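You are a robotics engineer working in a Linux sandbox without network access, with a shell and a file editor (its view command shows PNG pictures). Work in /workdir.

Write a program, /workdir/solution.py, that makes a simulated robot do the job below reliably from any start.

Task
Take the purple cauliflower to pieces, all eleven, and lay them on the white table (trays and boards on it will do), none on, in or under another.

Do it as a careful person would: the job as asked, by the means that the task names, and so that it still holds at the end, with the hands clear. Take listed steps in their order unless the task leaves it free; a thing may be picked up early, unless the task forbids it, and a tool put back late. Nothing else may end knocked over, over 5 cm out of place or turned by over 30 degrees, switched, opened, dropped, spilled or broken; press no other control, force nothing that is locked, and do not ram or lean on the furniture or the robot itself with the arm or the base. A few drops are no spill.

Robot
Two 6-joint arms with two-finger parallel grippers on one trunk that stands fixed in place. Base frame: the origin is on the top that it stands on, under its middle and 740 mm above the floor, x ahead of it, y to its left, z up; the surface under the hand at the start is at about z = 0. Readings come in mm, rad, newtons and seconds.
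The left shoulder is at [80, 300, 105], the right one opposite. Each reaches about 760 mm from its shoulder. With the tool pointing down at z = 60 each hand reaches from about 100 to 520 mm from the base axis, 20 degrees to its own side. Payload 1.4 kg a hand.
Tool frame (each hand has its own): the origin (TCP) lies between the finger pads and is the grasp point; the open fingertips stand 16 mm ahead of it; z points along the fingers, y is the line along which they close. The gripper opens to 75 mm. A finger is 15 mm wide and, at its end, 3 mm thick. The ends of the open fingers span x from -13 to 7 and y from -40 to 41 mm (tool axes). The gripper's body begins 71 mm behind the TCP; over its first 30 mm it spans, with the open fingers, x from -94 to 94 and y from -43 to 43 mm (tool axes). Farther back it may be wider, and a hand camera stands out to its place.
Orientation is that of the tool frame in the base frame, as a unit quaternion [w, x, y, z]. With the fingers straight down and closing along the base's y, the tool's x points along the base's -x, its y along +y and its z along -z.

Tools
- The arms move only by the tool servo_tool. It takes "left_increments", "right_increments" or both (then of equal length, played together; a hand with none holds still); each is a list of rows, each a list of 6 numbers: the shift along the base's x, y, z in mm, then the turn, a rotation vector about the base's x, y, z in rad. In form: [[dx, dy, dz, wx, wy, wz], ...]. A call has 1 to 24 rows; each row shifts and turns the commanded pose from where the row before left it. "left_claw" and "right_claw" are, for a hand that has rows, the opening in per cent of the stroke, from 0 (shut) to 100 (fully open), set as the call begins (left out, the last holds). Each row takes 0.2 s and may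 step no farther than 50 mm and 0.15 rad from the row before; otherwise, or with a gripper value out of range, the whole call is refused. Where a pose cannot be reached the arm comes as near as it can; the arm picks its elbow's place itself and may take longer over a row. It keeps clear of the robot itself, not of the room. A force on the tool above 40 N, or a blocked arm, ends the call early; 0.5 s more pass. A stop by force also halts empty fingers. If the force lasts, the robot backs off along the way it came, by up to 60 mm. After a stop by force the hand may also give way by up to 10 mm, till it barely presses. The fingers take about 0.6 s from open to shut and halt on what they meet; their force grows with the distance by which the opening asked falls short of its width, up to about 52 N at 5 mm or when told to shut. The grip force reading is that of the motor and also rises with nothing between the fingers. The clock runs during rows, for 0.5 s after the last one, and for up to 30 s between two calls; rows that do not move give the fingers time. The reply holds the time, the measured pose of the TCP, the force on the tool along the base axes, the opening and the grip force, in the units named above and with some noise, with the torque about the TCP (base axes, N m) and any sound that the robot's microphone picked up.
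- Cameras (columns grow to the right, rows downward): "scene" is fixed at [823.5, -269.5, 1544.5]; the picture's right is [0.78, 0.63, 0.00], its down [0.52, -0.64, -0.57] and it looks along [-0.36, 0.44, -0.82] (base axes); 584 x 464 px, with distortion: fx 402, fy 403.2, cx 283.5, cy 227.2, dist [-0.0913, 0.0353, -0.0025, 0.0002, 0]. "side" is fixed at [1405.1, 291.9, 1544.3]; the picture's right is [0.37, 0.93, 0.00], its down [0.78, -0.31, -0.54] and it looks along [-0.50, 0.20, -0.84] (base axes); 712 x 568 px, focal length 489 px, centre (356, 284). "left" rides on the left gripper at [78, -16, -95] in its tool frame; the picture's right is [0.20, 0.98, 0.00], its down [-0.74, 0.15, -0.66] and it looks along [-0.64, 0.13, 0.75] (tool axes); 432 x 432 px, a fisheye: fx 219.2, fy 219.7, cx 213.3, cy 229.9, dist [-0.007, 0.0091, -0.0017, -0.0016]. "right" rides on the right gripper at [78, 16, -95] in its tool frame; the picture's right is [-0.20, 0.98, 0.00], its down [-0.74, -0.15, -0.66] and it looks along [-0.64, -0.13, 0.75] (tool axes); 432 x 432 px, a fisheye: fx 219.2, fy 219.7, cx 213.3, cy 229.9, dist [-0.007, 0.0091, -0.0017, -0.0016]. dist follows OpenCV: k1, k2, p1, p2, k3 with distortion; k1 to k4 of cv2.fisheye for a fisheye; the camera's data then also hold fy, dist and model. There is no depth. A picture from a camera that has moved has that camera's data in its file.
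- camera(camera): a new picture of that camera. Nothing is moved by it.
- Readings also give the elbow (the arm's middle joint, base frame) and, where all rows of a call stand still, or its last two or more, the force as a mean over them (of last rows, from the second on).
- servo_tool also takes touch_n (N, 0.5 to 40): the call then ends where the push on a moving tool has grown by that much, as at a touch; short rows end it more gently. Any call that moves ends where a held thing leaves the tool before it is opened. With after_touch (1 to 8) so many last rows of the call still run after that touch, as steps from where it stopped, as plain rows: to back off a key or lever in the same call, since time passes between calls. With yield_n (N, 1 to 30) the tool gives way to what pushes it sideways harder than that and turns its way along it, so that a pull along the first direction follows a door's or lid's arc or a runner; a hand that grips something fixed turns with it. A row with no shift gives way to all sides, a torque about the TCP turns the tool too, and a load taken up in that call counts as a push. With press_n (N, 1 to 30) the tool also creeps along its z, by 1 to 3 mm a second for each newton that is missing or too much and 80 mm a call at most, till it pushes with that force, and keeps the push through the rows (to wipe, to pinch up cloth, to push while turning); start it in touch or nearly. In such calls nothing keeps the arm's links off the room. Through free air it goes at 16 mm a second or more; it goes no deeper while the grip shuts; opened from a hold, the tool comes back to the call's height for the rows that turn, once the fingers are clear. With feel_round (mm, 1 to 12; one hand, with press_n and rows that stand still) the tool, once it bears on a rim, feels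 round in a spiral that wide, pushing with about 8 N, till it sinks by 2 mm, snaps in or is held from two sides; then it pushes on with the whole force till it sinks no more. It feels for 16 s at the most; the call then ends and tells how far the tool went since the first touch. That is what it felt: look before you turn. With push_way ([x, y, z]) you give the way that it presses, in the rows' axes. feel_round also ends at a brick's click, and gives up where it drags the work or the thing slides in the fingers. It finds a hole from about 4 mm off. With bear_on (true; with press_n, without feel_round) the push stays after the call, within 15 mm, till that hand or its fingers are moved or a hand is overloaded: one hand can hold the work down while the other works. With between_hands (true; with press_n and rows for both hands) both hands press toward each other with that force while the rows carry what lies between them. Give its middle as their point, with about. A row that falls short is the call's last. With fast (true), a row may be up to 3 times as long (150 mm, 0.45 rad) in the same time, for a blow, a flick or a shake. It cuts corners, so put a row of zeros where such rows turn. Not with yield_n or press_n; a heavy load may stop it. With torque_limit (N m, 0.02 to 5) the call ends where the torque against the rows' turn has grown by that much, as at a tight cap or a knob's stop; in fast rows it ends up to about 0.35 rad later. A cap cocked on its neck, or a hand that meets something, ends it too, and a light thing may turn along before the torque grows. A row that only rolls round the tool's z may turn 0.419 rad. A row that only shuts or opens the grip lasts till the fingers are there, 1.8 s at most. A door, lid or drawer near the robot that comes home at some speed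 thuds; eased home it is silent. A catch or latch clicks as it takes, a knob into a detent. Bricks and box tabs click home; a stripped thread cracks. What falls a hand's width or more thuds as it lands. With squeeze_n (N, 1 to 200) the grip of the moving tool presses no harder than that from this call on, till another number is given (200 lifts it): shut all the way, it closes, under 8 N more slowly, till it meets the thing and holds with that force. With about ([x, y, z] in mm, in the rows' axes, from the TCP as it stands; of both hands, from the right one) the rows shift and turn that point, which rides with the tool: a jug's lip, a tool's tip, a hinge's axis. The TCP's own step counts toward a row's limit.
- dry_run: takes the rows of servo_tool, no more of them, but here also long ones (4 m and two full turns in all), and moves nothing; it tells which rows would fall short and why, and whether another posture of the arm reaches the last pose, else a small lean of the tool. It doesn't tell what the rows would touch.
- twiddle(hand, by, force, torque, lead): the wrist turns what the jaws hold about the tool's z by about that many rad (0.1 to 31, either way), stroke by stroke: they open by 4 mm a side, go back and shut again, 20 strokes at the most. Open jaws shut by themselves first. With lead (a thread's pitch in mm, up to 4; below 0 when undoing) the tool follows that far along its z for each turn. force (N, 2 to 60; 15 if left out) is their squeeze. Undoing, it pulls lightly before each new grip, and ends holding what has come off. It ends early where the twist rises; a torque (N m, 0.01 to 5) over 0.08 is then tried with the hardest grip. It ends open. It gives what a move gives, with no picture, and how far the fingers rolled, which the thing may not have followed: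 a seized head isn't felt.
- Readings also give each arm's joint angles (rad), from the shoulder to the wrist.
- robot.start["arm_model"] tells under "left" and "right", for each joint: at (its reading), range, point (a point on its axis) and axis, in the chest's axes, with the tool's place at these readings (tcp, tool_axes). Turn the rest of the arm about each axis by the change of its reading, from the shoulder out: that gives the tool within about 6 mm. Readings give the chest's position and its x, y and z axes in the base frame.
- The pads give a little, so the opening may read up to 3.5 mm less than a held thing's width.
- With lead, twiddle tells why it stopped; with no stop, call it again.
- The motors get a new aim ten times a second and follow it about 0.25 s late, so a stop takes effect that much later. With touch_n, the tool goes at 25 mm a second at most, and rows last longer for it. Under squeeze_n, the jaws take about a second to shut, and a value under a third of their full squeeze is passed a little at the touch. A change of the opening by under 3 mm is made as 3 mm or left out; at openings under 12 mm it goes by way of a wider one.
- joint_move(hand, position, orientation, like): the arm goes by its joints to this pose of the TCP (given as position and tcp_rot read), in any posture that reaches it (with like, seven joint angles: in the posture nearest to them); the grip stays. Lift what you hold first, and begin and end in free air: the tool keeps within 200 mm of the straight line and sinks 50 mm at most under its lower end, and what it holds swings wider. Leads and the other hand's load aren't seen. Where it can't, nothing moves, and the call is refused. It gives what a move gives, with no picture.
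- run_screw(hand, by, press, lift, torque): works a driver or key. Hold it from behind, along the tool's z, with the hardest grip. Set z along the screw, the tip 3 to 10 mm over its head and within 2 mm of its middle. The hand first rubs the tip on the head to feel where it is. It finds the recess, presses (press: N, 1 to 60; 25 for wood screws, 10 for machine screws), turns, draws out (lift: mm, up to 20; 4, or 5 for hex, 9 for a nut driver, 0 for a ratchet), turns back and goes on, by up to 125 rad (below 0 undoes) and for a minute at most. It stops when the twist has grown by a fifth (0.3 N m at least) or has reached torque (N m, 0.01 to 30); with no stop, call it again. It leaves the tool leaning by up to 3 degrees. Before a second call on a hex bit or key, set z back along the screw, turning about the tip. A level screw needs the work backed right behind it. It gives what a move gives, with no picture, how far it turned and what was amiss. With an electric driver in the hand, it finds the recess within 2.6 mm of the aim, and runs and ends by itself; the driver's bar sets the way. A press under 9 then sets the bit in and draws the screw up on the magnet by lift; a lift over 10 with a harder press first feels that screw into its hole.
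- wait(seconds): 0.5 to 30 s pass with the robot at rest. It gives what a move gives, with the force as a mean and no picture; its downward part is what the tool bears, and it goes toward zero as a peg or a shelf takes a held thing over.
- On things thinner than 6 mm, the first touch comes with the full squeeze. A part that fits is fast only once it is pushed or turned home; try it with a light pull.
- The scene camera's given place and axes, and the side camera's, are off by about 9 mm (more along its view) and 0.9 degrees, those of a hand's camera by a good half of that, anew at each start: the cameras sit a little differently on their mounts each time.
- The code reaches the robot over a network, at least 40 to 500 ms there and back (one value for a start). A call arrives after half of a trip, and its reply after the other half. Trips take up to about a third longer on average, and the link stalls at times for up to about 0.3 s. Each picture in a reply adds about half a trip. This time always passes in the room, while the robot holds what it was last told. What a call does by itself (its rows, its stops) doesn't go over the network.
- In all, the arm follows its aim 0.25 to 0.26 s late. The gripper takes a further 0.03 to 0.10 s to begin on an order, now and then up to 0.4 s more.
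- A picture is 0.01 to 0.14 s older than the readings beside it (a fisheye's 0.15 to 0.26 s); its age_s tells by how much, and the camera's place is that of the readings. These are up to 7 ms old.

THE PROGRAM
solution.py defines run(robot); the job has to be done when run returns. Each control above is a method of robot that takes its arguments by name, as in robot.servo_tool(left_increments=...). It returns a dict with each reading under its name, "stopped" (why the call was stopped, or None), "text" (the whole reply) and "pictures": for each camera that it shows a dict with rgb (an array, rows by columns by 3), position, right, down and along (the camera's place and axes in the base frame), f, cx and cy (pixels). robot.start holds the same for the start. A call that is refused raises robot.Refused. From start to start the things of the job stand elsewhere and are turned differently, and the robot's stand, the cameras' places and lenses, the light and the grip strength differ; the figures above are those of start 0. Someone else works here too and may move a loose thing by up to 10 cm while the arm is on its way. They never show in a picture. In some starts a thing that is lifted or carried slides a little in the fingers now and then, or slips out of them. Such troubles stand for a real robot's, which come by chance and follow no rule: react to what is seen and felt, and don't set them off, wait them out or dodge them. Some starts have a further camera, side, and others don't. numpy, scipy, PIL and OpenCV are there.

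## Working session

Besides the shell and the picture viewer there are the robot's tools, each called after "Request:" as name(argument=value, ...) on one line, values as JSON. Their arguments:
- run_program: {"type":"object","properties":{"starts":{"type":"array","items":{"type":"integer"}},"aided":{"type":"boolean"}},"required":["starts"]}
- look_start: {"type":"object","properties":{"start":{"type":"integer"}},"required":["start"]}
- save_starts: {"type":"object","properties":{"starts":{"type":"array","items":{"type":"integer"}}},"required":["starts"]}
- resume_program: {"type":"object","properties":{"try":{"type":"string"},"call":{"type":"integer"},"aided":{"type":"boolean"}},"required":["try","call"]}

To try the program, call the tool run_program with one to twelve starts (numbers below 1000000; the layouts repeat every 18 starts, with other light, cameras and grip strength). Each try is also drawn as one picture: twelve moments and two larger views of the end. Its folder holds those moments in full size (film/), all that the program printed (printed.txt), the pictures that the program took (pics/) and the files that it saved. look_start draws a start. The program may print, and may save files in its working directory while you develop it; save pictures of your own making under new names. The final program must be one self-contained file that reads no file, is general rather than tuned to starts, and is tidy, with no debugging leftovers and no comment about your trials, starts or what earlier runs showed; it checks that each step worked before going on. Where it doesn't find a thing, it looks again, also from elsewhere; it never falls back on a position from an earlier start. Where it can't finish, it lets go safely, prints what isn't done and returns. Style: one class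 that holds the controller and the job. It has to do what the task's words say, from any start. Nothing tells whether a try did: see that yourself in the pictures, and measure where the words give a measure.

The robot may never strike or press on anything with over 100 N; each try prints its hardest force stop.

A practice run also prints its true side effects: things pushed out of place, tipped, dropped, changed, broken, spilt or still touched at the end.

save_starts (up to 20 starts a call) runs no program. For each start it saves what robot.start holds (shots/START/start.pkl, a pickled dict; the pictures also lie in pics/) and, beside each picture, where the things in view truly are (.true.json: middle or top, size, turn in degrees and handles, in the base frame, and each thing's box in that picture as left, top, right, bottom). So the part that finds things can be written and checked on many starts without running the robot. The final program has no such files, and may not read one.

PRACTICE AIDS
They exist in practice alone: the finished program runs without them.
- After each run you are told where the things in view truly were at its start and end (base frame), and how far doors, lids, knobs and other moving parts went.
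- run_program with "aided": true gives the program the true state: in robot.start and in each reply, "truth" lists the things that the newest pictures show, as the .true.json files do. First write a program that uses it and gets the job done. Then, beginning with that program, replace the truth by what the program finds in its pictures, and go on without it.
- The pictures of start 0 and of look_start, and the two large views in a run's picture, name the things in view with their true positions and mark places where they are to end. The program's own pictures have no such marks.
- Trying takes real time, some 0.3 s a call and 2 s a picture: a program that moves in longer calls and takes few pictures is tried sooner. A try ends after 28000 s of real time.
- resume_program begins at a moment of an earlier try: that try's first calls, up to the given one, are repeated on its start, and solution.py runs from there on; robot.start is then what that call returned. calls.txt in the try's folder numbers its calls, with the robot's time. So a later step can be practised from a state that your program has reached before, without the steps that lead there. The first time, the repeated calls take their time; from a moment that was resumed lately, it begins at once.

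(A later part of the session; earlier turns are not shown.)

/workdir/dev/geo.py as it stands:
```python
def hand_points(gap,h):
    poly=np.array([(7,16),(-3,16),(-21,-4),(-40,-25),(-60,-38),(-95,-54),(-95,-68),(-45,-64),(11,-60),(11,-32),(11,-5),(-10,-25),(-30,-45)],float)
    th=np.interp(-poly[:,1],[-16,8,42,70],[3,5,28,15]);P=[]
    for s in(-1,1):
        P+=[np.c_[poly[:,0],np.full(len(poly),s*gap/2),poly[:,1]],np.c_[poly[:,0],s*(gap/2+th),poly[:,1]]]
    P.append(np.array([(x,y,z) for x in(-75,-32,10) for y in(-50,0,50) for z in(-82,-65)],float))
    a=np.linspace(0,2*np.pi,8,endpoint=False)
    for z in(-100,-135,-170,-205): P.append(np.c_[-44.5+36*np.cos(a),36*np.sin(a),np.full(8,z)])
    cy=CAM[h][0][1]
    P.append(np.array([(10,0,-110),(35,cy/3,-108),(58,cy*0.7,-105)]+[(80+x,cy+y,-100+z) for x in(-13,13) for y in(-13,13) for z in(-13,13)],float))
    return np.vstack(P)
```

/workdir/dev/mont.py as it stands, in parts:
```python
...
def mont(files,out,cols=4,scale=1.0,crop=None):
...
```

```bash
cd /workdir; cat dev/vis.py; cat dev/lib2.py; cat dev/build.sh dev/pr.sh dev/base.py dev/fake.py
```

```text
import cv2
from scipy.optimize import least_squares
from scipy import ndimage as ndi
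class View:
    def __init__(s,pic):
        s.rgb=np.asarray(pic['rgb']); s.p=np.array(pic['position'],float)
        u,_,v=np.linalg.svd(np.column_stack([pic['right'],pic['down'],pic['along']])); s.R=u@v
        s.f=np.array([pic['f'],pic.get('fy',pic['f'])]); s.c=np.array([pic['cx'],pic['cy']])
        s.model=pic.get('model'); s.d=np.array(pic.get('dist',np.zeros(5)),float)
    def pix(s,Pc):
        if s.model=='fisheye':
            r=np.hypot(Pc[...,0],Pc[...,1])+1e-9; t=np.arctan2(r,Pc[...,2]); t2=np.minimum(t*t,2.0); k=s.d
            return Pc[...,:2]*(t*(1+t2*(k[0]+t2*(k[1]+t2*(k[2]+t2*k[3]))))/r)[...,None]*s.f+s.c
        x=Pc[...,0]/Pc[...,2];y=Pc[...,1]/Pc[...,2];r2=x*x+y*y;k=s.d
        g=1+r2*(k[0]+r2*(k[1]+r2*k[4]))
        return np.stack([x*g+2*k[2]*x*y+k[3]*(r2+2*x*x),y*g+k[2]*(r2+2*y*y)+2*k[3]*x*y],-1)*s.f+s.c
    def proj(s,P,p=None,R=None):
        p=s.p if p is None else p;R=s.R if R is None else R
        return s.pix((np.asarray(P,float)-p)@R)
    def ray(s,uv):
        m=(np.asarray(uv,float)-s.c)/s.f
        if s.model=='fisheye':
            td=np.hypot(m[...,0],m[...,1])+1e-9;t=td.copy();k=s.d
            for _ in range(6):
                t2=np.minimum(t*t,2.0);t=td/(1+t2*(k[0]+t2*(k[1]+t2*(k[2]+t2*k[3]))))
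            return np.concatenate([m*(np.sin(t)/td)[...,None],np.cos(t)[...,None]],-1)
        x=m.copy()
        for _ in range(6):
            h=np.concatenate([x,np.ones_like(x[...,:1])],-1);x=x+m-(s.pix(h)-s.c)/s.f
        h=np.concatenate([x,np.ones_like(x[...,:1])],-1);return h/np.linalg.norm(h,axis=-1,keepdims=True)
def samp(img,uv):
    sh=uv.shape[:-1];m=uv.reshape(-1,2).astype(np.float32);out=[]
    for i in range(0,len(m),30000):
        k=m[i:i+30000];o=cv2.remap(img,k[None,:,0],k[None,:,1],cv2.INTER_LINEAR,borderMode=cv2.BORDER_CONSTANT,borderValue=0)[0];out.append(o)
    return np.concatenate(out).reshape(sh+img.shape[2:])
def yellowness(rgb):
    f=rgb.astype(np.float32);r,g,b=f[...,0],f[...,1],f[...,2]
    return (np.minimum(r,g*1.15)-b)/(np.maximum(r,g)+15)
def purpleness(rgb):
    f=rgb.astype(np.float32);r,g,b=f[...,0],f[...,1],f[...,2]
    return (np.minimum(r,b)-g)/(np.maximum(r,b)+15)
def board_outline(eye,bc,Rb,n=40):
    """silhouette edges of the board box seen from eye: points + outward dirs (world)"""
    e=Rb.T@(eye-bc);P=[];T=[];N=[]
    for ax,sg in((0,1),(0,-1),(1,1),(1,-1)):
        hw=(120,100);t=np.linspace(-0.93,0.93,n)*hw[1-ax]
        p=np.zeros((n,3));p[:,ax]=sg*hw[ax];p[:,1-ax]=t;p[:,2]=-6 if sg*e[ax]>hw[ax] else 6
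        d=np.zeros(3);d[1-ax]=1;o=np.zeros(3);o[ax]=sg;o[2]=p[0,2]/6*0.01
        P.append(p);T.append(np.tile(d,(n,1)));N.append(np.tile(o,(n,1)))
    return np.vstack(P)@Rb.T+bc,np.vstack(T)@Rb.T,np.vstack(N)@Rb.T
def fit_board(v,bc,Rb,p=None,R=None,ranges=(30,15,8,4,3)):
    p=v.p.copy() if p is None else p;R=v.R.copy() if R is None else R
    Y=yellowness(v.rgb);G=v.rgb.min(2).astype(np.float32)
    for rg in ranges:
        P,T,N=board_outline(p,bc,Rb)
        uv=v.proj(P,p,R);t=v.proj(P+T,p,R)-uv;t/=np.linalg.norm(t,axis=1,keepdims=True);n=np.c_[-t[:,1],t[:,0]]
        n*=np.sign(((uv-v.proj(bc,p,R))*n).sum(1))[:,None]
        s=np.arange(-rg-3,rg+3.01,0.5);S=uv[:,None]+n[:,None]*s[None,:,None]
        y=samp(Y,S);gr=samp(G,S)
        d=y[:,:-4]-y[:,4:];k=d.argmax(1);i=np.arange(len(k))
        lo=np.clip(k-4,0,len(s)-1);hi=np.clip(k+8,0,len(s)-1)
        ok=(d[i,k]>0.08)&(y[i,lo]>0.2)&(y[i,hi]<0.2)&(y[i,hi]>-0.12)&(gr[i,hi]>100)&(k>0)&(k<d.shape[1]-1)
        kk=np.clip(k,1,d.shape[1]-2);a,b,c=d[i,kk-1],d[i,kk],d[i,kk+1]
        off=s[kk+2]+0.5*np.clip(0.5*(a-c)/(a-2*b+c-1e-9),-1,1)
        tg=(uv+n*off[:,None])[ok];Po=P[ok];no=n[ok];p0,R0=p,R
        def res(x):
            pp=p0+x[:3];RR=rv(x[3:]/100)@R0
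            return np.r_[((v.proj(Po,pp,RR)-tg)*no).sum(1),(pp-v.p)/15,rlog(RR@v.R.T)/0.1]
        r=least_squares(res,np.zeros(6),loss='soft_l1',f_scale=max(0.5,rg/8));p=p0+r.x[:3];R=rv(r.x[3:]/100)@R0
    return p,R,np.median(np.abs(r.fun[:-6])) if ok.sum() else 9,ok.reshape(4,-1).sum(1)
def find_tips(v,h,gap=75.):
    """pixel of both fingertip apexes (against a light background)"""
    t,C=CAM[h];u,_,w=np.linalg.svd(C);C=u@w
    g=cv2.GaussianBlur(v.rgb.astype(np.float32).mean(2),(0,0),0.5);out=[]
    for sg in(-1,1):
        P=np.array([7,sg*(gap/2+1),16.]);uv=v.proj(P,t,C);base=v.proj(P+[0,sg*5,-30],t,C)
        d=unit(uv-base);n=np.array([-d[1],d[0]])
        a=np.arange(-45,30,0.25);b=np.arange(-32,32.1,0.25)
        S=samp(g,uv+a[:,None,None]*d+b[None,:,None]*n)
        bg=np.percentile(S[-120:],60);fg=np.percentile(S[:80],8)
        m=S<(bg+fg)/2
        lab,k=ndi.label(m);l=np.bincount(lab[:40].ravel(),minlength=k+1);l[0]=0;m=lab==l.argmax()
        top=np.where(m.any(1))[0].max()
        bg=np.median(S[min(top+8,len(a)-2):top+24,max(0,int(np.where(m[top])[0].mean())-20):int(np.where(m[top])[0].mean())+20])
        fg=np.percentile(S[max(0,top-60):top][m[max(0,top-60):top]],25)
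        m=S<(bg+fg)/2
        lab,k=ndi.label(m);l=np.bincount(lab[max(0,top-60):top-20].ravel(),minlength=k+1);l[0]=0;m=lab==l.argmax()
        top=np.where(m.any(1))[0].max()
        c=np.where(m[top-6:top+1])[1].mean()
        out.append(uv+a[top]*d+np.interp(c,np.arange(len(b)),b)*n)
    return np.array(out)
def mount(v,h,gap=75.,tip=(7,1.3,16)):
    t,C=CAM[h];u,_,w=np.linalg.svd(C);C=u@w
    uv=find_tips(v,h,gap);P=np.array([[tip[0],sg*(gap/2+tip[1]),tip[2]] for sg in(-1,1)])
    r=least_squares(lambda x:np.r_[(v.proj(P,t+x[:3],rv(np.radians(x[3:]))@C)-uv).ravel()/0.4,x[:3]/6,x[3:]/0.4],np.zeros(6))
    return t+r.x[:3],rv(np.radians(r.x[3:]))@C,r.x,np.abs(r.fun[:4]).max()*0.4
np.set_printoptions(suppress=True,precision=1,linewidth=200)
def H(p,R): T=np.eye(4);T[:3,:3]=R;T[:3,3]=p;return T
def PR(T): return T[:3,3].copy(),T[:3,:3].copy()
inv=np.linalg.inv
class Dev(Rig):
    def __init__(s,robot,state=None):
        if state: 
            S=pickle.load(open(state,'rb')); robot.start.setdefault('arm_model',S['model'])
        Rig.__init__(s,robot); s.model=robot.start['arm_model']
        if state:
            s.mnt,s.D,s.board,s.M=S['mnt'],S['D'],S['board'],S['M']; s.cmd=S['cmd']; return
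        s.mnt={h:H(*mount(View(robot.start['pictures'][h]),h)[:2]) for h in s.arm}
        s.D={h:np.eye(4) for h in s.arm}
        b=truth_of(robot.start,'yellow parts board')[0];s.board=(np.array(b['centre']),Zr(b['yaw']+180))
        s.M=H(s.board[0]+[0,0,6],s.board[1])@H([-20.6,37.4,0],np.eye(3))
    def keep(s,name):
        pickle.dump(dict(mnt=s.mnt,D=s.D,board=s.board,M=s.M,cmd=s.cmd,model=s.model),open(name,'wb'));print('KEEP',name,'after call',len(s.log))
    def true(s,h): return s.D[h]@H(*s.pose(h))
    def look(s,h):
        r=s.call('camera',camera=h);v=View(r['pictures'][h]);p,R=PR(s.true(h)@s.mnt[h]);v.p,v.R=p,R
        p,R,e,n=fit_board(v,*s.board)
        if e<0.3 and (n>5).sum()>=3: s.D[h]=H(p,R)@inv(s.mnt[h])@inv(H(*s.pose(h)))
        else: print('  board fit poor',e,n)
        return r
    def want(s,h,T): return PR(inv(s.D[h])@T)
    def tgo(s,h,T,**kw): return s.jgo(h,*s.want(h,T),**kw)
    def tline(s,h,T,**kw): return s.line(h,*s.want(h,T),**kw)
    def settle(s,h,T,tol=1.0,n=4,**kw):
        for i in range(n):
            p,R=s.want(h,T);pm,Rm=s.pose(h);e=p-pm;w=rlog(R@Rm.T)
            if np.linalg.norm(e)<tol and np.linalg.norm(w)<0.015: break
            pc,Rc=s.cmd[h];s.play(h,[(pc+e*0.9,rv(w*0.9)@Rc)]*2,**kw)
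    def shift(s,h,T0,T1,n,hold=0,**kw):
        """move the command by the rigid motion that takes T0 to T1 (true frame)"""
        p0,R0=s.want(h,T0);p1,R1=s.want(h,T1);pc,Rc=s.cmd[h];w=rlog(R1@R0.T)
        ps=[(pc+(p1-p0)*k/n,rv(w*k/n)@Rc) for k in range(1,n+1)]
        return s.play(h,ps+ps[-1:]*hold,**kw)
    def claw(s,h,mm,n=4,**kw): return s.play(h,[s.cmd[h]]*n,**{h+'_claw':float(mm/0.75)},**kw)
    def inM(s,h,tag=''):
        p,R=PR(inv(s.M)@s.true(h));L=s.last;Rm=s.M[:3,:3]
        print(tag,h,'t',L['time'],'inM',p,'z',np.round(R[:,2],2).tolist(),'y',np.round(R[:,1],2).tolist(),'F',Rm.T@L.get(h+'_mean force',L[h+'_contact_force']),'M',np.round(Rm.T@L[h+'_moment'],2).tolist(),'gap',L[h+'_finger_gap'],'gf',L[h+'_gripper_force'])
    def things(s,r=None):
        r=r or s.last;o=[]
        for t in r['truth']:
            if 'purple' in t['name']: o.append((inv(s.M)@np.r_[t['centre'],1])[:3].round().astype(int).tolist()+[round(t['yaw']),t.get('tilt')])
        print('   ',o)
def sounds(r): return [l for l in r['text'].split('\n') if not l.startswith(('left','right','chest','time'))]
def back(T,d): return T@H([0,0,-d],np.eye(3))
def about(pt,w): return H(pt,np.eye(3))@H([0,0,0],rv(w))@H(-np.array(pt,float),np.eye(3))
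def Mtruth(r):
    c=truth_of(r,'purple cauliflower')[0];return H(c['centre'],Zr(c['yaw']))@H([0,19.5,-19.5],np.eye(3))
def approach(g,h,G,claw,d0=45,steps=3):
    g.tgo(h,back(G,d0),**{h+'_claw':claw/0.75});g.look(h);g.settle(h,back(G,d0),n=2)
    g.shift(h,back(G,d0),back(G,12),5,hold=2);g.look(h);g.settle(h,back(G,12));g.inM(h,'above')
    for k in range(steps):
        g.shift(h,back(G,4),G,1,hold=2);g.inM(h,'down')
def brief(g,tag,r,hs=('left','right')):
    o=[tag]
    for h in hs:
        p,R=PR(inv(g.M)@g.true(h));L=g.last;Rm=g.M[:3,:3].T
        o.append('%s p%s F%s M%s g%.1f/%.0f'%(h[0],p.round(1),(Rm@L.get(h+'_mean force',L[h+'_contact_force'])).round(0),np.round(Rm@L[h+'_moment'],2).tolist(),L[h+'_finger_gap'],L[h+'_gripper_force']))
    print(' | '.join(o),' '.join(sounds(r)))
def moved(g,r=None):
    r=r or g.last;o=[]
    c=truth_of(r,'purple cauliflower')
    fl=truth_of(r,'purple floret')
    ref=c[0] if c else fl[0]
    odd=[(np.round((inv(g.M)@np.r_[t['centre'],1])[:3]).astype(int).tolist(),t['yaw'],t['tilt']) for t in fl if abs(t['yaw']-ref['yaw'])>1.5 or abs(t['tilt']-ref['tilt'])>1.5]
    print('   core' if c else '   fl0',(inv(g.M)@np.r_[ref['centre'],1])[:3].round(),ref['yaw'],ref['tilt'],len(fl),'odd:',odd);return
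    NOM=dict(A=(62,-19,18),B=(51,-21,43),C=(50,-44,21),D=(25,-20,59),E=(28.5,-44,44),F=(24.5,-59,20),G=(-2,-27,55),H=(-1,-54,26),I=(-19.5,-23,43),J=(-19,-42,23))
    c=truth_of(r,'purple cauliflower')[0];k=[]
    for t in truth_of(r,'purple floret'):
        p=(inv(M)@np.r_[t['centre'],1])[:3];n=min(NOM,key=lambda n:np.linalg.norm(p-NOM[n]))
        if np.linalg.norm(p-NOM[n])>3 or abs(t['yaw']-c['yaw'])>2.5 or abs(t['tilt']-c['tilt'])>2.5: o.append((n,p.round().tolist(),t['yaw'],t['tilt']))
        else: k.append(n)
    print('   core',(inv(g.M)@np.r_[c['centre'],1])[:3].round(),c['yaw'],c['tilt'],''.join(k),o)
def both(g,moves,n=2,hold=2,**kw):
    """moves: {hand: (dp, dw)} in base axes, added to the command"""
    a={}
    for h,(dp,dw) in moves.items():
        a[h+'_increments']=[[float(x) for x in np.r_[dp,dw]/n]]*n+[[0.]*6]*hold
        g.cmd[h]=(g.cmd[h][0]+dp,rv(dw)@g.cmd[h][1])
    return g.call('servo_tool',**a,**kw)
Z3=np.zeros(3)
def short(g,tag,r,h,o):
    L=g.last;T=g.true(h);Rt=T[:3,:3].T
    print(tag,'p',(inv(g.M)@T)[:3,3].round().astype(int),'Ft',(Rt@L[h+'_mean force']).round().astype(int),'Mt',np.round(Rt@L[h+'_moment'],2).tolist(),'g%.1f/%.0f'%(L[h+'_finger_gap'],L[h+'_gripper_force']),'| F %.0f M %.2f g%.1f'%(np.linalg.norm(L[o+'_mean force']),np.linalg.norm(L[o+'_moment']),L[o+'_finger_gap']),' '.join(sounds(r))[:60])
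def twist(g,h,o,axis,step,n,pivot=None):
    R0=g.pose(h)[1];u=R0@unit(axis)
    for k in range(n):
        dp=Z3 if pivot is None else (np.eye(3)-rv(u*step))@(g.pose(h)[1]@pivot)
        r=both(g,{h:(dp,u*step)});short(g,'tw %3.0f'%np.degrees(rlog(g.pose(h)[1]@R0.T)@u),r,h,o)
        if r['stopped'] or r[h+'_finger_gap']<8 or 'pop' in r['text']: break
    return 'pop' in r['text']
def tipG(M,tip,z,y):
    R=frame(z,y);return M@H(np.array(tip,float)-R@[2,0,16],R)
def enter(g,h,G,mm,fmax=4):
    g.tgo(h,back(G,45),**{h+'_claw':mm/0.75});g.look(h);g.settle(h,back(G,45),n=2)
    g.shift(h,back(G,45),back(G,16),5,hold=2);g.look(h);g.settle(h,back(G,16))
    for k in range(8):
        r=g.shift(h,back(G,3),G,1,hold=2)
        if -G[:3,2]@r[h+'_mean force']>fmax: break
    short(g,'entered',r,h,'left' if h=='right' else 'right')
#!/bin/bash
cd /workdir/dev; cat kin.py lib.py vis.py lib2.py "$@" > ../solution.py
#!/bin/bash
d=$(ls -d /workdir/runs/* | sort | tail -1); [ -n "$1" ] && d=$(ls -d /workdir/runs/$1*); echo $d; grep -v '^$' $d/printed.txt | cut -c1-${2:-230}
import os
for _f in('kin.py','lib.py','vis.py','lib2.py','geo.py'): exec(open('/workdir/dev/'+_f).read())
exec(open('/workdir/dev/fake.py').read())
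import sys;sys.path.insert(0,'/workdir/dev')
from mont import mont
import pickle,json
class Fake:
    def __init__(s,n):
        s.start=pickle.load(open('/workdir/shots/%d/start.pkl'%n,'rb'))
        s.start['truth']=json.load(open('/workdir/shots/%d/pics/000_scene.true.json'%n))['things']
```

```bash
cd /workdir; ls runs | tail -50; ls shots/2 shots/2/pics; cat shots/2/pics/000_scene.true.json | head -c 2500; cat dev/e20.py dev/e21.py; cat dev/st4.py
```

```text
002_start4
003_start4
004_start4
005_start7
006_start4
007_start4
008_start4
009_start4
010_start4
011_start4
012_start4
013_start4
014_start4
015_start4
016_start2
017_start2
018_start2
019_start2
020_start4
021_start2
022_start2
023_start2
024_start2
025_start2
026_start2
027_start0
027_start12
027_start8
028_start0
028_start12
028_start8
029_start12
030_start2
031_start2
032_start2
033_start2
034_start2
035_start2
036_start12
037_start12
038_start2
039_start2
040_start2
041_start2
042_start2
shots/2:
pics
start.pkl

shots/2/pics:
000_left.json
000_left.png
000_left.true.json
000_right.json
000_right.png
000_right.true.json
000_scene.json
000_scene.png
000_scene.true.json
000_side.json
000_side.png
000_side.true.json
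{"time_s": 0.0, "things": [{"name": "white table", "top": [345.0, -31.0, 0.0], "size": [1193.0, 780.0], "yaw": 90.0}, {"name": "purple cauliflower", "centre": [202.0, -36.0, 31.0], "size": [92.0, 39.0, 39.0], "yaw": 114.0, "tilt": 0, "foot_top_z": [12.0, 51.0], "box": [365, 220, 380, 226]}, {"name": "purple floret", "centre": [177.0, 21.0, 30.0], "size": [46.0, 38.0, 35.0], "yaw": 114.0, "tilt": 0, "foot_top_z": [12.0, 47.0], "box": [359, 219, 366, 225]}, {"name": "purple floret", "centre": [183.0, 11.0, 55.0], "size": [48.0, 42.0, 50.0], "yaw": 114.0, "tilt": 0, "foot_top_z": [30.0, 80.0], "box": [361, 214, 368, 222]}, {"name": "purple floret", "centre": [193.0, -13.0, 71.0], "size": [45.0, 40.0, 56.0], "yaw": 114.0, "tilt": 0, "foot_top_z": [43.0, 99.0], "box": [365, 211, 373, 220]}, {"name": "purple floret", "centre": [213.0, 0.0, 56.0], "size": [47.0, 52.0, 52.0], "yaw": 114.0, "tilt": 0, "foot_top_z": [30.0, 82.0]}, {"name": "purple floret", "centre": [228.0, 3.0, 32.0], "size": [42.0, 56.0, 40.0], "yaw": 114.0, "tilt": 0, "foot_top_z": [12.0, 52.0]}, {"name": "purple floret", "centre": [210.0, -35.0, 67.0], "size": [33.0, 53.0, 57.0], "yaw": 114.0, "tilt": 0, "foot_top_z": [39.0, 96.0], "box": [372, 212, 377, 220]}, {"name": "purple floret", "centre": [234.0, -23.0, 38.0], "size": [33.0, 54.0, 52.0], "yaw": 114.0, "tilt": 0, "foot_top_z": [12.0, 64.0]}, {"name": "purple floret", "centre": [213.0, -52.0, 55.0], "size": [31.0, 44.0, 49.0], "yaw": 114.0, "tilt": 0, "foot_top_z": [30.0, 79.0], "box": [374, 215, 379, 223]}, {"name": "purple floret", "centre": [231.0, -44.0, 35.0], "size": [31.0, 50.0, 45.0], "yaw": 114.0, "tilt": 0, "foot_top_z": [12.0, 57.0]}, {"name": "yellow parts board", "centre": [210.0, -9.0, 6.0], "size": [240.0, 200.0, 12.0], "yaw": -66.0, "tilt":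 0, "foot_top_z": [0.0, 12.0], "box": [354, 218, 391, 232]}, {"name": "crank knob", "centre": [305.0, -250.0, -222.0], "size": [30.0, 30.0, 40.0], "yaw": 90.0, "tilt": 0, "foot_top_z": [-242.0, -202.0], "box": [406, 261, 412, 268]}, {"name": "grinding ring", "centre": [310.0, 195.0, -231.0], "size": [56.0, 56.0, 22.0], "yaw": -90.0, "tilt": 0, "foot_top_z": [-242.0, -220.0], "box": [346, 246, 354, 252]}, {"name": "green hopper", "centre": [395.0, -140.0, -220.0], "size": [176.0, 59.0, 44.0], "yaw": -90.0, "tilt": 0, "foot_top_z": [-242.0, -198.0], "box": [387, 254, 414, 263]}, {"name": "bearing wheel", "centre": [220.0, 195.0, -233.0], "size": [56.0, 56.0, 18.0], "yaw": -90.0, "tilt": 0, def run(robot):
    g=Dev(robot,'/workdir/dev/s2_noB.pkl');h='left';o='right'
    g.line(h,[330,300,130])
    W=H([225,-40,62],Zr(122)@Ry(-20))
    g.line(o,g.cmd[o][0]+[0,0,25])
    for k in range(3):
        M=Mfull(g.call('camera',camera=o),'B');T=W@inv(M);p,R=PR(T@H(*g.cmd[o]));g.line(o,p,R,step=15,turn=0.08,hold=2)
    r=g.call('camera',camera=o);M=g.M=Mfull(r,'B');print((inv(W)@M)[:3,3],np.degrees(rlog((inv(W)@M)[:3,:3])),np.degrees(g.q(o)),list(parts(r)))
    a=np.radians(15);G=M@H([68,-16,17],frame([-np.cos(a),0,-np.sin(a)],[-np.sin(a),0,np.cos(a)]))
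    if (inv(M)@G)[1,0]>0: G=G@H([0,0,0],Zr(180))
    print(np.degrees(g.arm[h].ik(*PR(G),g.arm[h].at)[0]),g.arm[h].ik(*PR(G),g.arm[h].at)[1])
    g.tgo(h,back(G,80),left_claw=55/0.75);g.look(h);g.settle(h,back(G,80),n=2)
    g.shift(h,back(G,80),back(G,40),5,hold=2);g.look(h);g.settle(h,back(G,40));g.shift(h,back(G,40),G,5,hold=2);g.look(h);g.settle(h,G);g.inM(h)
    r=g.claw(h,0,7,squeeze_n=26);short(g,'grip',r,h,o);g.look(h)
    g.keep('/workdir/dev/s2_A.pkl')
    u=M[:3,:3]@unit([1,-0.03,0.05])
    for k in range(26):
        r=both(g,{h:(u*6,Z3),o:(-u*6,Z3)})
        print(k,(inv(M)@g.true(h))[:3,3].round(),M[:3,:3].T@r[h+'_mean force'],M[:3,:3].T@r[o+'_mean force'],r[h+'_finger_gap'],r[h+'_gripper_force'],r[o+'_finger_gap'],' '.join(sounds(r))[:70])
        if r['stopped'] or 'pop' in r['text']: break
    g.look(h)
    print('\n'*2500)
def run(robot):
    g=Dev(robot,'/workdir/dev/s2_A.pkl');h='left';o='right';M=g.M
    u=M[:3,:3]@unit([1,0,0.0]);p0=g.pose(o)[0]
    g.claw(o,42,3);both(g,{o:(-g.pose(o)[1][:,2]*25,Z3)},n=3)
    r=g.look(o);M=g.M=Mfull(r,'B');print(np.degrees(rlog(Zr(-122)@M[:3,:3])))
    G=M@H([-49,-13,8],frame([0.77,0,-0.64],[0,-1,0]))
    g.tline(o,back(G,25),hold=2,right_claw=34/0.75);r=g.look(o);g.settle(o,back(G,25));g.shift(o,back(G,25),G,4,hold=2);r=g.look(o);M=g.M=Mfull(r,'B');G=M@H([-47,-13,8],frame([0.77,0,-0.64],[0,-1,0]));g.settle(o,G,n=2);g.inM(o)
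    r=g.claw(o,0,6,squeeze_n=200);print(r[o+'_finger_gap'],r[o+'_gripper_force']);r=g.look(o)
    M=g.M=Mfull(r,'B');g.inM(o)
    g.keep('/workdir/dev/s2_A2.pkl')
    u=M[:3,:3]@unit([1,-0.03,0.05])
    for k in range(26):
        r=both(g,{h:(u*5,Z3),o:(-u*5,Z3)})
        print(k,(inv(M)@g.true(h))[:3,3].round(),M[:3,:3].T@r[h+'_mean force'],M[:3,:3].T@r[o+'_mean force'],r[h+'_finger_gap'],r[h+'_gripper_force'],r[o+'_finger_gap'],' '.join(sounds(r))[:70])
        if r[o+'_finger_gap']<5 or r['stopped'] or 'pop' in r['text']: break
    g.look(h)
    print('\n'*2500)
exec(open('/workdir/dev/base.py').read())
from scipy.spatial import ConvexHull
d=pickle.load(open('/workdir/dev/dome.pkl','rb'));c0,D,r,valid,tex,TH=[d[k] for k in('c0','D','r','valid','tex','TH')]
nB,nA=r.shape
J_=dict(ABC=(272,332),BCE=(392,337),BDE=(452,238),CEF=(450,430),DEG=(592,237),EFH=(583,416),EGH=(656,322),GHIJ=(766,327),AB=(180,155),BD=(385,65),DG=(632,15),GI=(757,15),AC=(190,490),CF=(400,605),FH=(632,650),HJ=(775,640),IJ=(990,323),tip=(15,332),I2=(990,80),J2=(990,590))
def cell(n): x,y=J_[n];return np.array([x/4-0.5+0.125,nB-1-(y/4-0.5+0.125)])
def dirn(n):
    x,y=cell(n);v=np.array([ndi.map_coordinates(D[...,k],[[y],[x]],order=1,mode='nearest')[0] for k in range(3)]);return unit(v)
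for n in J_:
    v=dirn(n);x,y=cell(n);print(n,'th %.1f phi %.1f r %.1f'%(np.degrees(np.arccos(v[0])),np.degrees(np.arctan2(v[2],-v[1])),ndi.map_coordinates(r,[[y],[x]],order=1,mode='nearest')[0]))
walls=dict(AB=('AB','ABC'),AC=('AC','ABC'),BC=('ABC','BCE'),BE=('BCE','BDE'),CE=('BCE','CEF'),BD=('BD','BDE'),CF=('CF','CEF'),DE=('BDE','DEG'),EF=('CEF','EFH'),DG=('DG','DEG'),FH=('FH','EFH'),EG=('DEG','EGH'),EH=('EFH','EGH'),GH=('EGH','GHIJ'),GI=('GI','GHIJ'),HJ=('HJ','GHIJ'),IJ=('GHIJ','IJ'))
cen=dict(A=(170,330),B=(340,230),C=(340,420),D=(520,140),E=(520,330),F=(520,520),G=(690,180),H=(690,470),I=(860,200),J=(860,450));J_.update(cen)
BB=dict(A=(39,85,0,38,0,35),B=(27,75,0,42,18,68),C=(26,74,19,69,0,42),D=(2.5,47.5,0,40,31,87),E=(5,52,18,70,18,70),F=(4,46,31,87,0,40),G=(-18.5,14.5,0,53,27,84),H=(-18,15,27,81,0,52),I=(-35,-4,0,44,18,67),J=(-34.5,-3.5,17,67,0,45))
N={}
for w,(a,b) in walls.items():
    n=unit(np.cross(dirn(a),dirn(b)));n*=np.sign(n@dirn(w[1]));N[w]=n;N[w[::-1]]=-n
P=c0+D*r[...,None];lab=np.zeros(r.shape,int);out={}
for i,f in enumerate('ABCDEFGHIJ'):
    m=valid&(TH<136)&(D[...,1]<-0.03)&(D[...,2]>0.03)
    for w in N:
        if w[0]==f: m&=(D@N[w]<-0.006)
    lab[m]=i+1;Q=P[m];R_=c0+D[m]*37.5
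    A_=np.vstack([Q,R_])*[1,-1,1]
    print(f,np.c_[A_.min(0),A_.max(0)].ravel().round(1),BB[f],'axis',unit(D[m].mean(0)).round(2).tolist())
    out[f]=m
pickle.dump(dict(N=N,mask=out),open('/workdir/dev/cells.pkl','wb'))
im=tex.copy();im[(lab==0)&valid]//=3
cv2.imwrite('/workdir/tmp/m.png',cv2.resize(im[::-1],None,fx=4,fy=4,interpolation=cv2.INTER_CUBIC))
```

View /workdir/start0/pics/000_left.png

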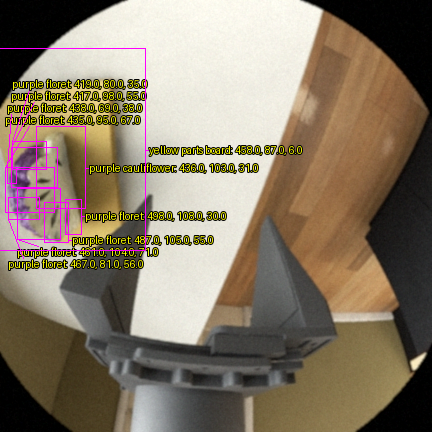

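```bash
cd /workdir; ls tmp | tail -30; cat dev/mont.py dev/lastpics.sh; python3 -c "
import pickle
V=pickle.load(open('dev/views_all.pkl','rb'));print(type(V),len(V));print(V[0] if not isinstance(V,dict) else list(V)[:3])
" 2>&1 | tail -5 | cut -c1-400; cat dev/st3.py
```

```text
hands0.png
hands1.png
m.png
scenes0.png
scenes1.png
t.py
import sys,cv2,numpy as np,os
def mont(files,out,cols=4,scale=1.0,crop=None):
    ims=[]
    for f in files:
        im=cv2.imread(f) if isinstance(f,str) else f
        if crop: im=im[crop[1]:crop[3],crop[0]:crop[2]]
        im=cv2.resize(im,None,fx=scale,fy=scale,interpolation=cv2.INTER_CUBIC if scale>1 else cv2.INTER_AREA)
        if isinstance(f,str): cv2.putText(im,os.path.basename(f)[:-4],(3,14),0,0.45,(0,255,255),1)
        ims.append(im)
    H=max(i.shape[0] for i in ims);W=max(i.shape[1] for i in ims)
    ims=[cv2.copyMakeBorder(i,0,H-i.shape[0],0,W-i.shape[1],0) for i in ims]
    while len(ims)%cols: ims.append(np.zeros_like(ims[0]))
    cv2.imwrite(out,np.vstack([np.hstack(ims[i:i+cols]) for i in range(0,len(ims),cols)]))
if __name__=='__main__':
    mont(sys.argv[4:],sys.argv[1],int(sys.argv[2]),float(sys.argv[3]))
#!/bin/bash
cd /workdir; d=$(ls -d runs/* | tail -1); python3 -c "
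import sys,glob;sys.path.insert(0,'dev')
from mont import mont
mont(sorted(glob.glob('$d/pics/*t.png'))[-${1:-4}:],'tmp/m.png',${2:-4},${3:-1.4},(90,20,370,320))"
        [0, 0, 0],
        [0, 1, 0],
        [0, 1, 0]]], shape=(432, 432, 3), dtype=uint8), 'p': array([  58.24708355, -108.74104715,  170.62560141]), 'R': array([[-0.6396462 , -0.36573799, -0.67608318],
       [-0.74924722,  0.10018858,  0.6546685 ],
       [-0.17170132,  0.92530966, -0.33811342]]), 'f': array([219.2, 219.7]), 'c': array([213.3, 229.9]), 'model': 'fisheye', 'd': array([-0.007 ,  0.0091, -0.0017, -0.0016]), 'good': np.True_, 's': 12, 'h': 'left', 'i': 0, 'n4': array([ 0, 40, 13, 15])}
exec(open('/workdir/dev/base.py').read())
vs=[]
for d in pickle.load(open('/workdir/dev/views_all.pkl','rb')):
    v=View.__new__(View);v.__dict__=d;vs.append(v)
def norm(v,s):
    g=v.rgb.astype(np.float32).mean(2);g=np.log(g+10);g=cv2.GaussianBlur(g,(0,0),s*0.25);d=g-cv2.GaussianBlur(g,(0,0),s);return d/(np.sqrt(cv2.GaussianBlur(d*d,(0,0),s*1.5))+0.02)
for v in vs:
    v.n=norm(v,3);v.pu=purpleness(cv2.GaussianBlur(v.rgb,(0,0),0.7))
    v.use=v.good and(v.s==12 or (v.s==0 and v.i<=8) or (v.s==8 and v.i<=11))
    if v.s==0 and v.i>=21:
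        M0=H([436,103,0],Zr(4))@H([0,19.5,0],np.eye(3));M1=H([424,91,0],Zr(-9))@H([0,19.5,0],np.eye(3))
        v.p,v.R=PR(inv(M1)@M0@H(v.p,v.R))
c0=np.array([10,0,0.]);n0=unit([np.cos(1.22),-np.sin(1.22)*.707,np.sin(1.22)*.707]);e1=unit(np.array([-1,0,0.])+n0*n0[0]);e2=np.cross(n0,e1)
if e2[2]<0:e2=-e2
st=0.6;A,B=np.meshgrid(np.radians(np.arange(-73,80,st)),np.radians(np.arange(-50,50.1,st)))
ang=np.hypot(A,B)+1e-9;D=np.cos(ang)[...,None]*n0+(np.sin(ang)/ang)[...,None]*(A[...,None]*e1+B[...,None]*e2)
TH=np.degrees(np.arccos(D[...,0]));valid=(D[...,1]<0.01)&(D[...,2]>-0.01)&(TH<143)
r=np.interp(TH,[0,30,45,80,100,113,125,135,143],[76,75,82,86,84,78,70,60,50])
def normals(r,sm):
    P=c0+D*cv2.GaussianBlur(r,(0,0),sm)[...,None];n=np.cross(np.gradient(P,axis=1),np.gradient(P,axis=0));n/=np.linalg.norm(n,axis=-1,keepdims=True);return n*np.sign((n*D).sum(-1))[...,None]
def weight(v,P,N):
    e=v.p-P;d=np.linalg.norm(e,axis=-1);return np.clip((e*N).sum(-1)/d-0.45,0,0.35)*np.minimum(1,(110/d)**2)
def sweep(r,offs,sig,pen):
    N=normals(r,10);P0=c0+D*r[...,None];C=[]
    U=[v for v in vs if v.use];W0=[weight(v,P0,N)*valid for v in U]
    for o in offs:
        P=P0+D*o;S=np.zeros(r.shape);W=S.copy();S2=S.copy();W2=S.copy()
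        for v,w in zip(U,W0):
            m=w>0
            if not m.any(): continue
            uv=v.proj(P[m]);x=samp(v.n,uv);w=w[m]*(samp(v.pu,uv)>0.05)
            S[m]+=w*x;S2[m]+=w*w*x*x;W[m]+=w;W2[m]+=w*w
        C.append(cv2.GaussianBlur(((S*S-S2)/(W*W-W2+0.05)).astype(np.float32),(0,0),sig)-pen*o*o)
    C=np.array(C);k=C.argmax(0);sc=C.max(0);o=np.array(offs)[k]
    rn=ndi.median_filter(r+o,5);w=np.clip(sc,0.001,1)**2*valid+1e-9
    return cv2.GaussianBlur(rn*w,(0,0),1.2)/cv2.GaussianBlur(w,(0,0),1.2),sc
def texture(r,key):
    N=normals(r,6);P=c0+D*r[...,None];S=0;W=0
    for v in vs:
        if not v.use: continue
        w=weight(v,P,N)**2*valid;uv=v.proj(P);x=samp(key(v),uv)
        S=S+(w[...,None] if x.ndim==3 else w)*x;W=W+w
    return S/((W[...,None] if x.ndim==3 else W)+1e-9)
def refine(r):
    N=normals(r,6);P=c0+D*r[...,None];T={}
    for s in(10,5,3):
        for v in vs: v.k=norm(v,s)
        T[s]=texture(r,lambda v:v.k)
    o=[]
    for v in vs:
        w=weight(v,P,N)*valid*(TH<135)*(D[...,1]<-0.06)*(D[...,2]>0.06);m=w>0.1;m[::2]=False;m[:,::2]=False
        if m.sum()<350: v.use=False;continue
        p,R=v.p,v.R;Pm=P[m];cen=Pm.mean(0)
        for s in(10,5,3):
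            k=norm(v,s);t=T[s][m];gx=cv2.Sobel(k,cv2.CV_32F,1,0)/8;gy=cv2.Sobel(k,cv2.CV_32F,0,1)/8
            for it in range(12):
                def mv(x): Q=rv(x[3:]/60);return cen+Q@(p-cen)+x[:3],Q@R
                uv=v.proj(Pm,p,R);x=samp(k,uv);G=np.c_[samp(gx,uv),samp(gy,uv)]
                Jm=np.column_stack([((v.proj(Pm,*mv(np.eye(6)[i]*0.1))-uv)*G).sum(1)*10 for i in range(6)])
                gn=(x@t)/(t@t);dx=np.linalg.solve(Jm.T@Jm+np.eye(6)*0.3,Jm.T@(t*gn-x))*1.8;p,R=mv(dx)
        cc=np.corrcoef(samp(k,v.proj(Pm,p,R)),t)[0,1]
        o.append((v.s,v.i,round(cc,2),round(np.linalg.norm(p-v.p),1)))
        v.use=cc>0.4
        if v.use: v.p,v.R=p,R
    print(sum(v.use for v in vs),'cc',np.median([x[2] for x in o]),'move',np.median([x[3] for x in o]),[x for x in o if x[2]<0.4])
r,sc=sweep(r,np.arange(-12,10.1,1),3,0.001);print(np.median(sc[valid]))
for it in range(3):
    refine(r)
    r,sc=sweep(cv2.GaussianBlur(r,(0,0),2),np.arange(-6,6.1,0.5),2.0,0.002);print(np.median(sc[valid]))
tex=texture(r,lambda v:v.rgb.astype(np.float32)).astype(np.uint8)[...,::-1]
pickle.dump(dict(c0=c0,D=D,r=r,sc=sc,valid=valid,tex=tex,TH=TH,views=[(v.s,v.i,v.use,v.p,v.R) for v in vs]),open('/workdir/dev/dome.pkl','wb'))
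a=cv2.applyColorMap(np.clip((r-55)*7.3,0,255).astype(np.uint8),cv2.COLORMAP_TURBO)*valid[...,None]
cv2.imwrite('/workdir/tmp/m.png',cv2.resize(np.vstack([tex[::-1],a[::-1]]),None,fx=4,fy=4,interpolation=cv2.INTER_CUBIC))
```

```bash
cd /workdir; cat > tmp/t.py <<'E'
exec(open('/workdir/dev/base.py').read())
V=pickle.load(open('/workdir/dev/views_all.pkl','rb'))
idx=list(range(0,len(V),7))[:12]
mont([V[i]['rgb'][...,::-1].copy() for i in idx],'/workdir/tmp/m.png',4,1.2,(60,20,400,340))
E
python3 tmp/t.py
```

```text
(no output)
```

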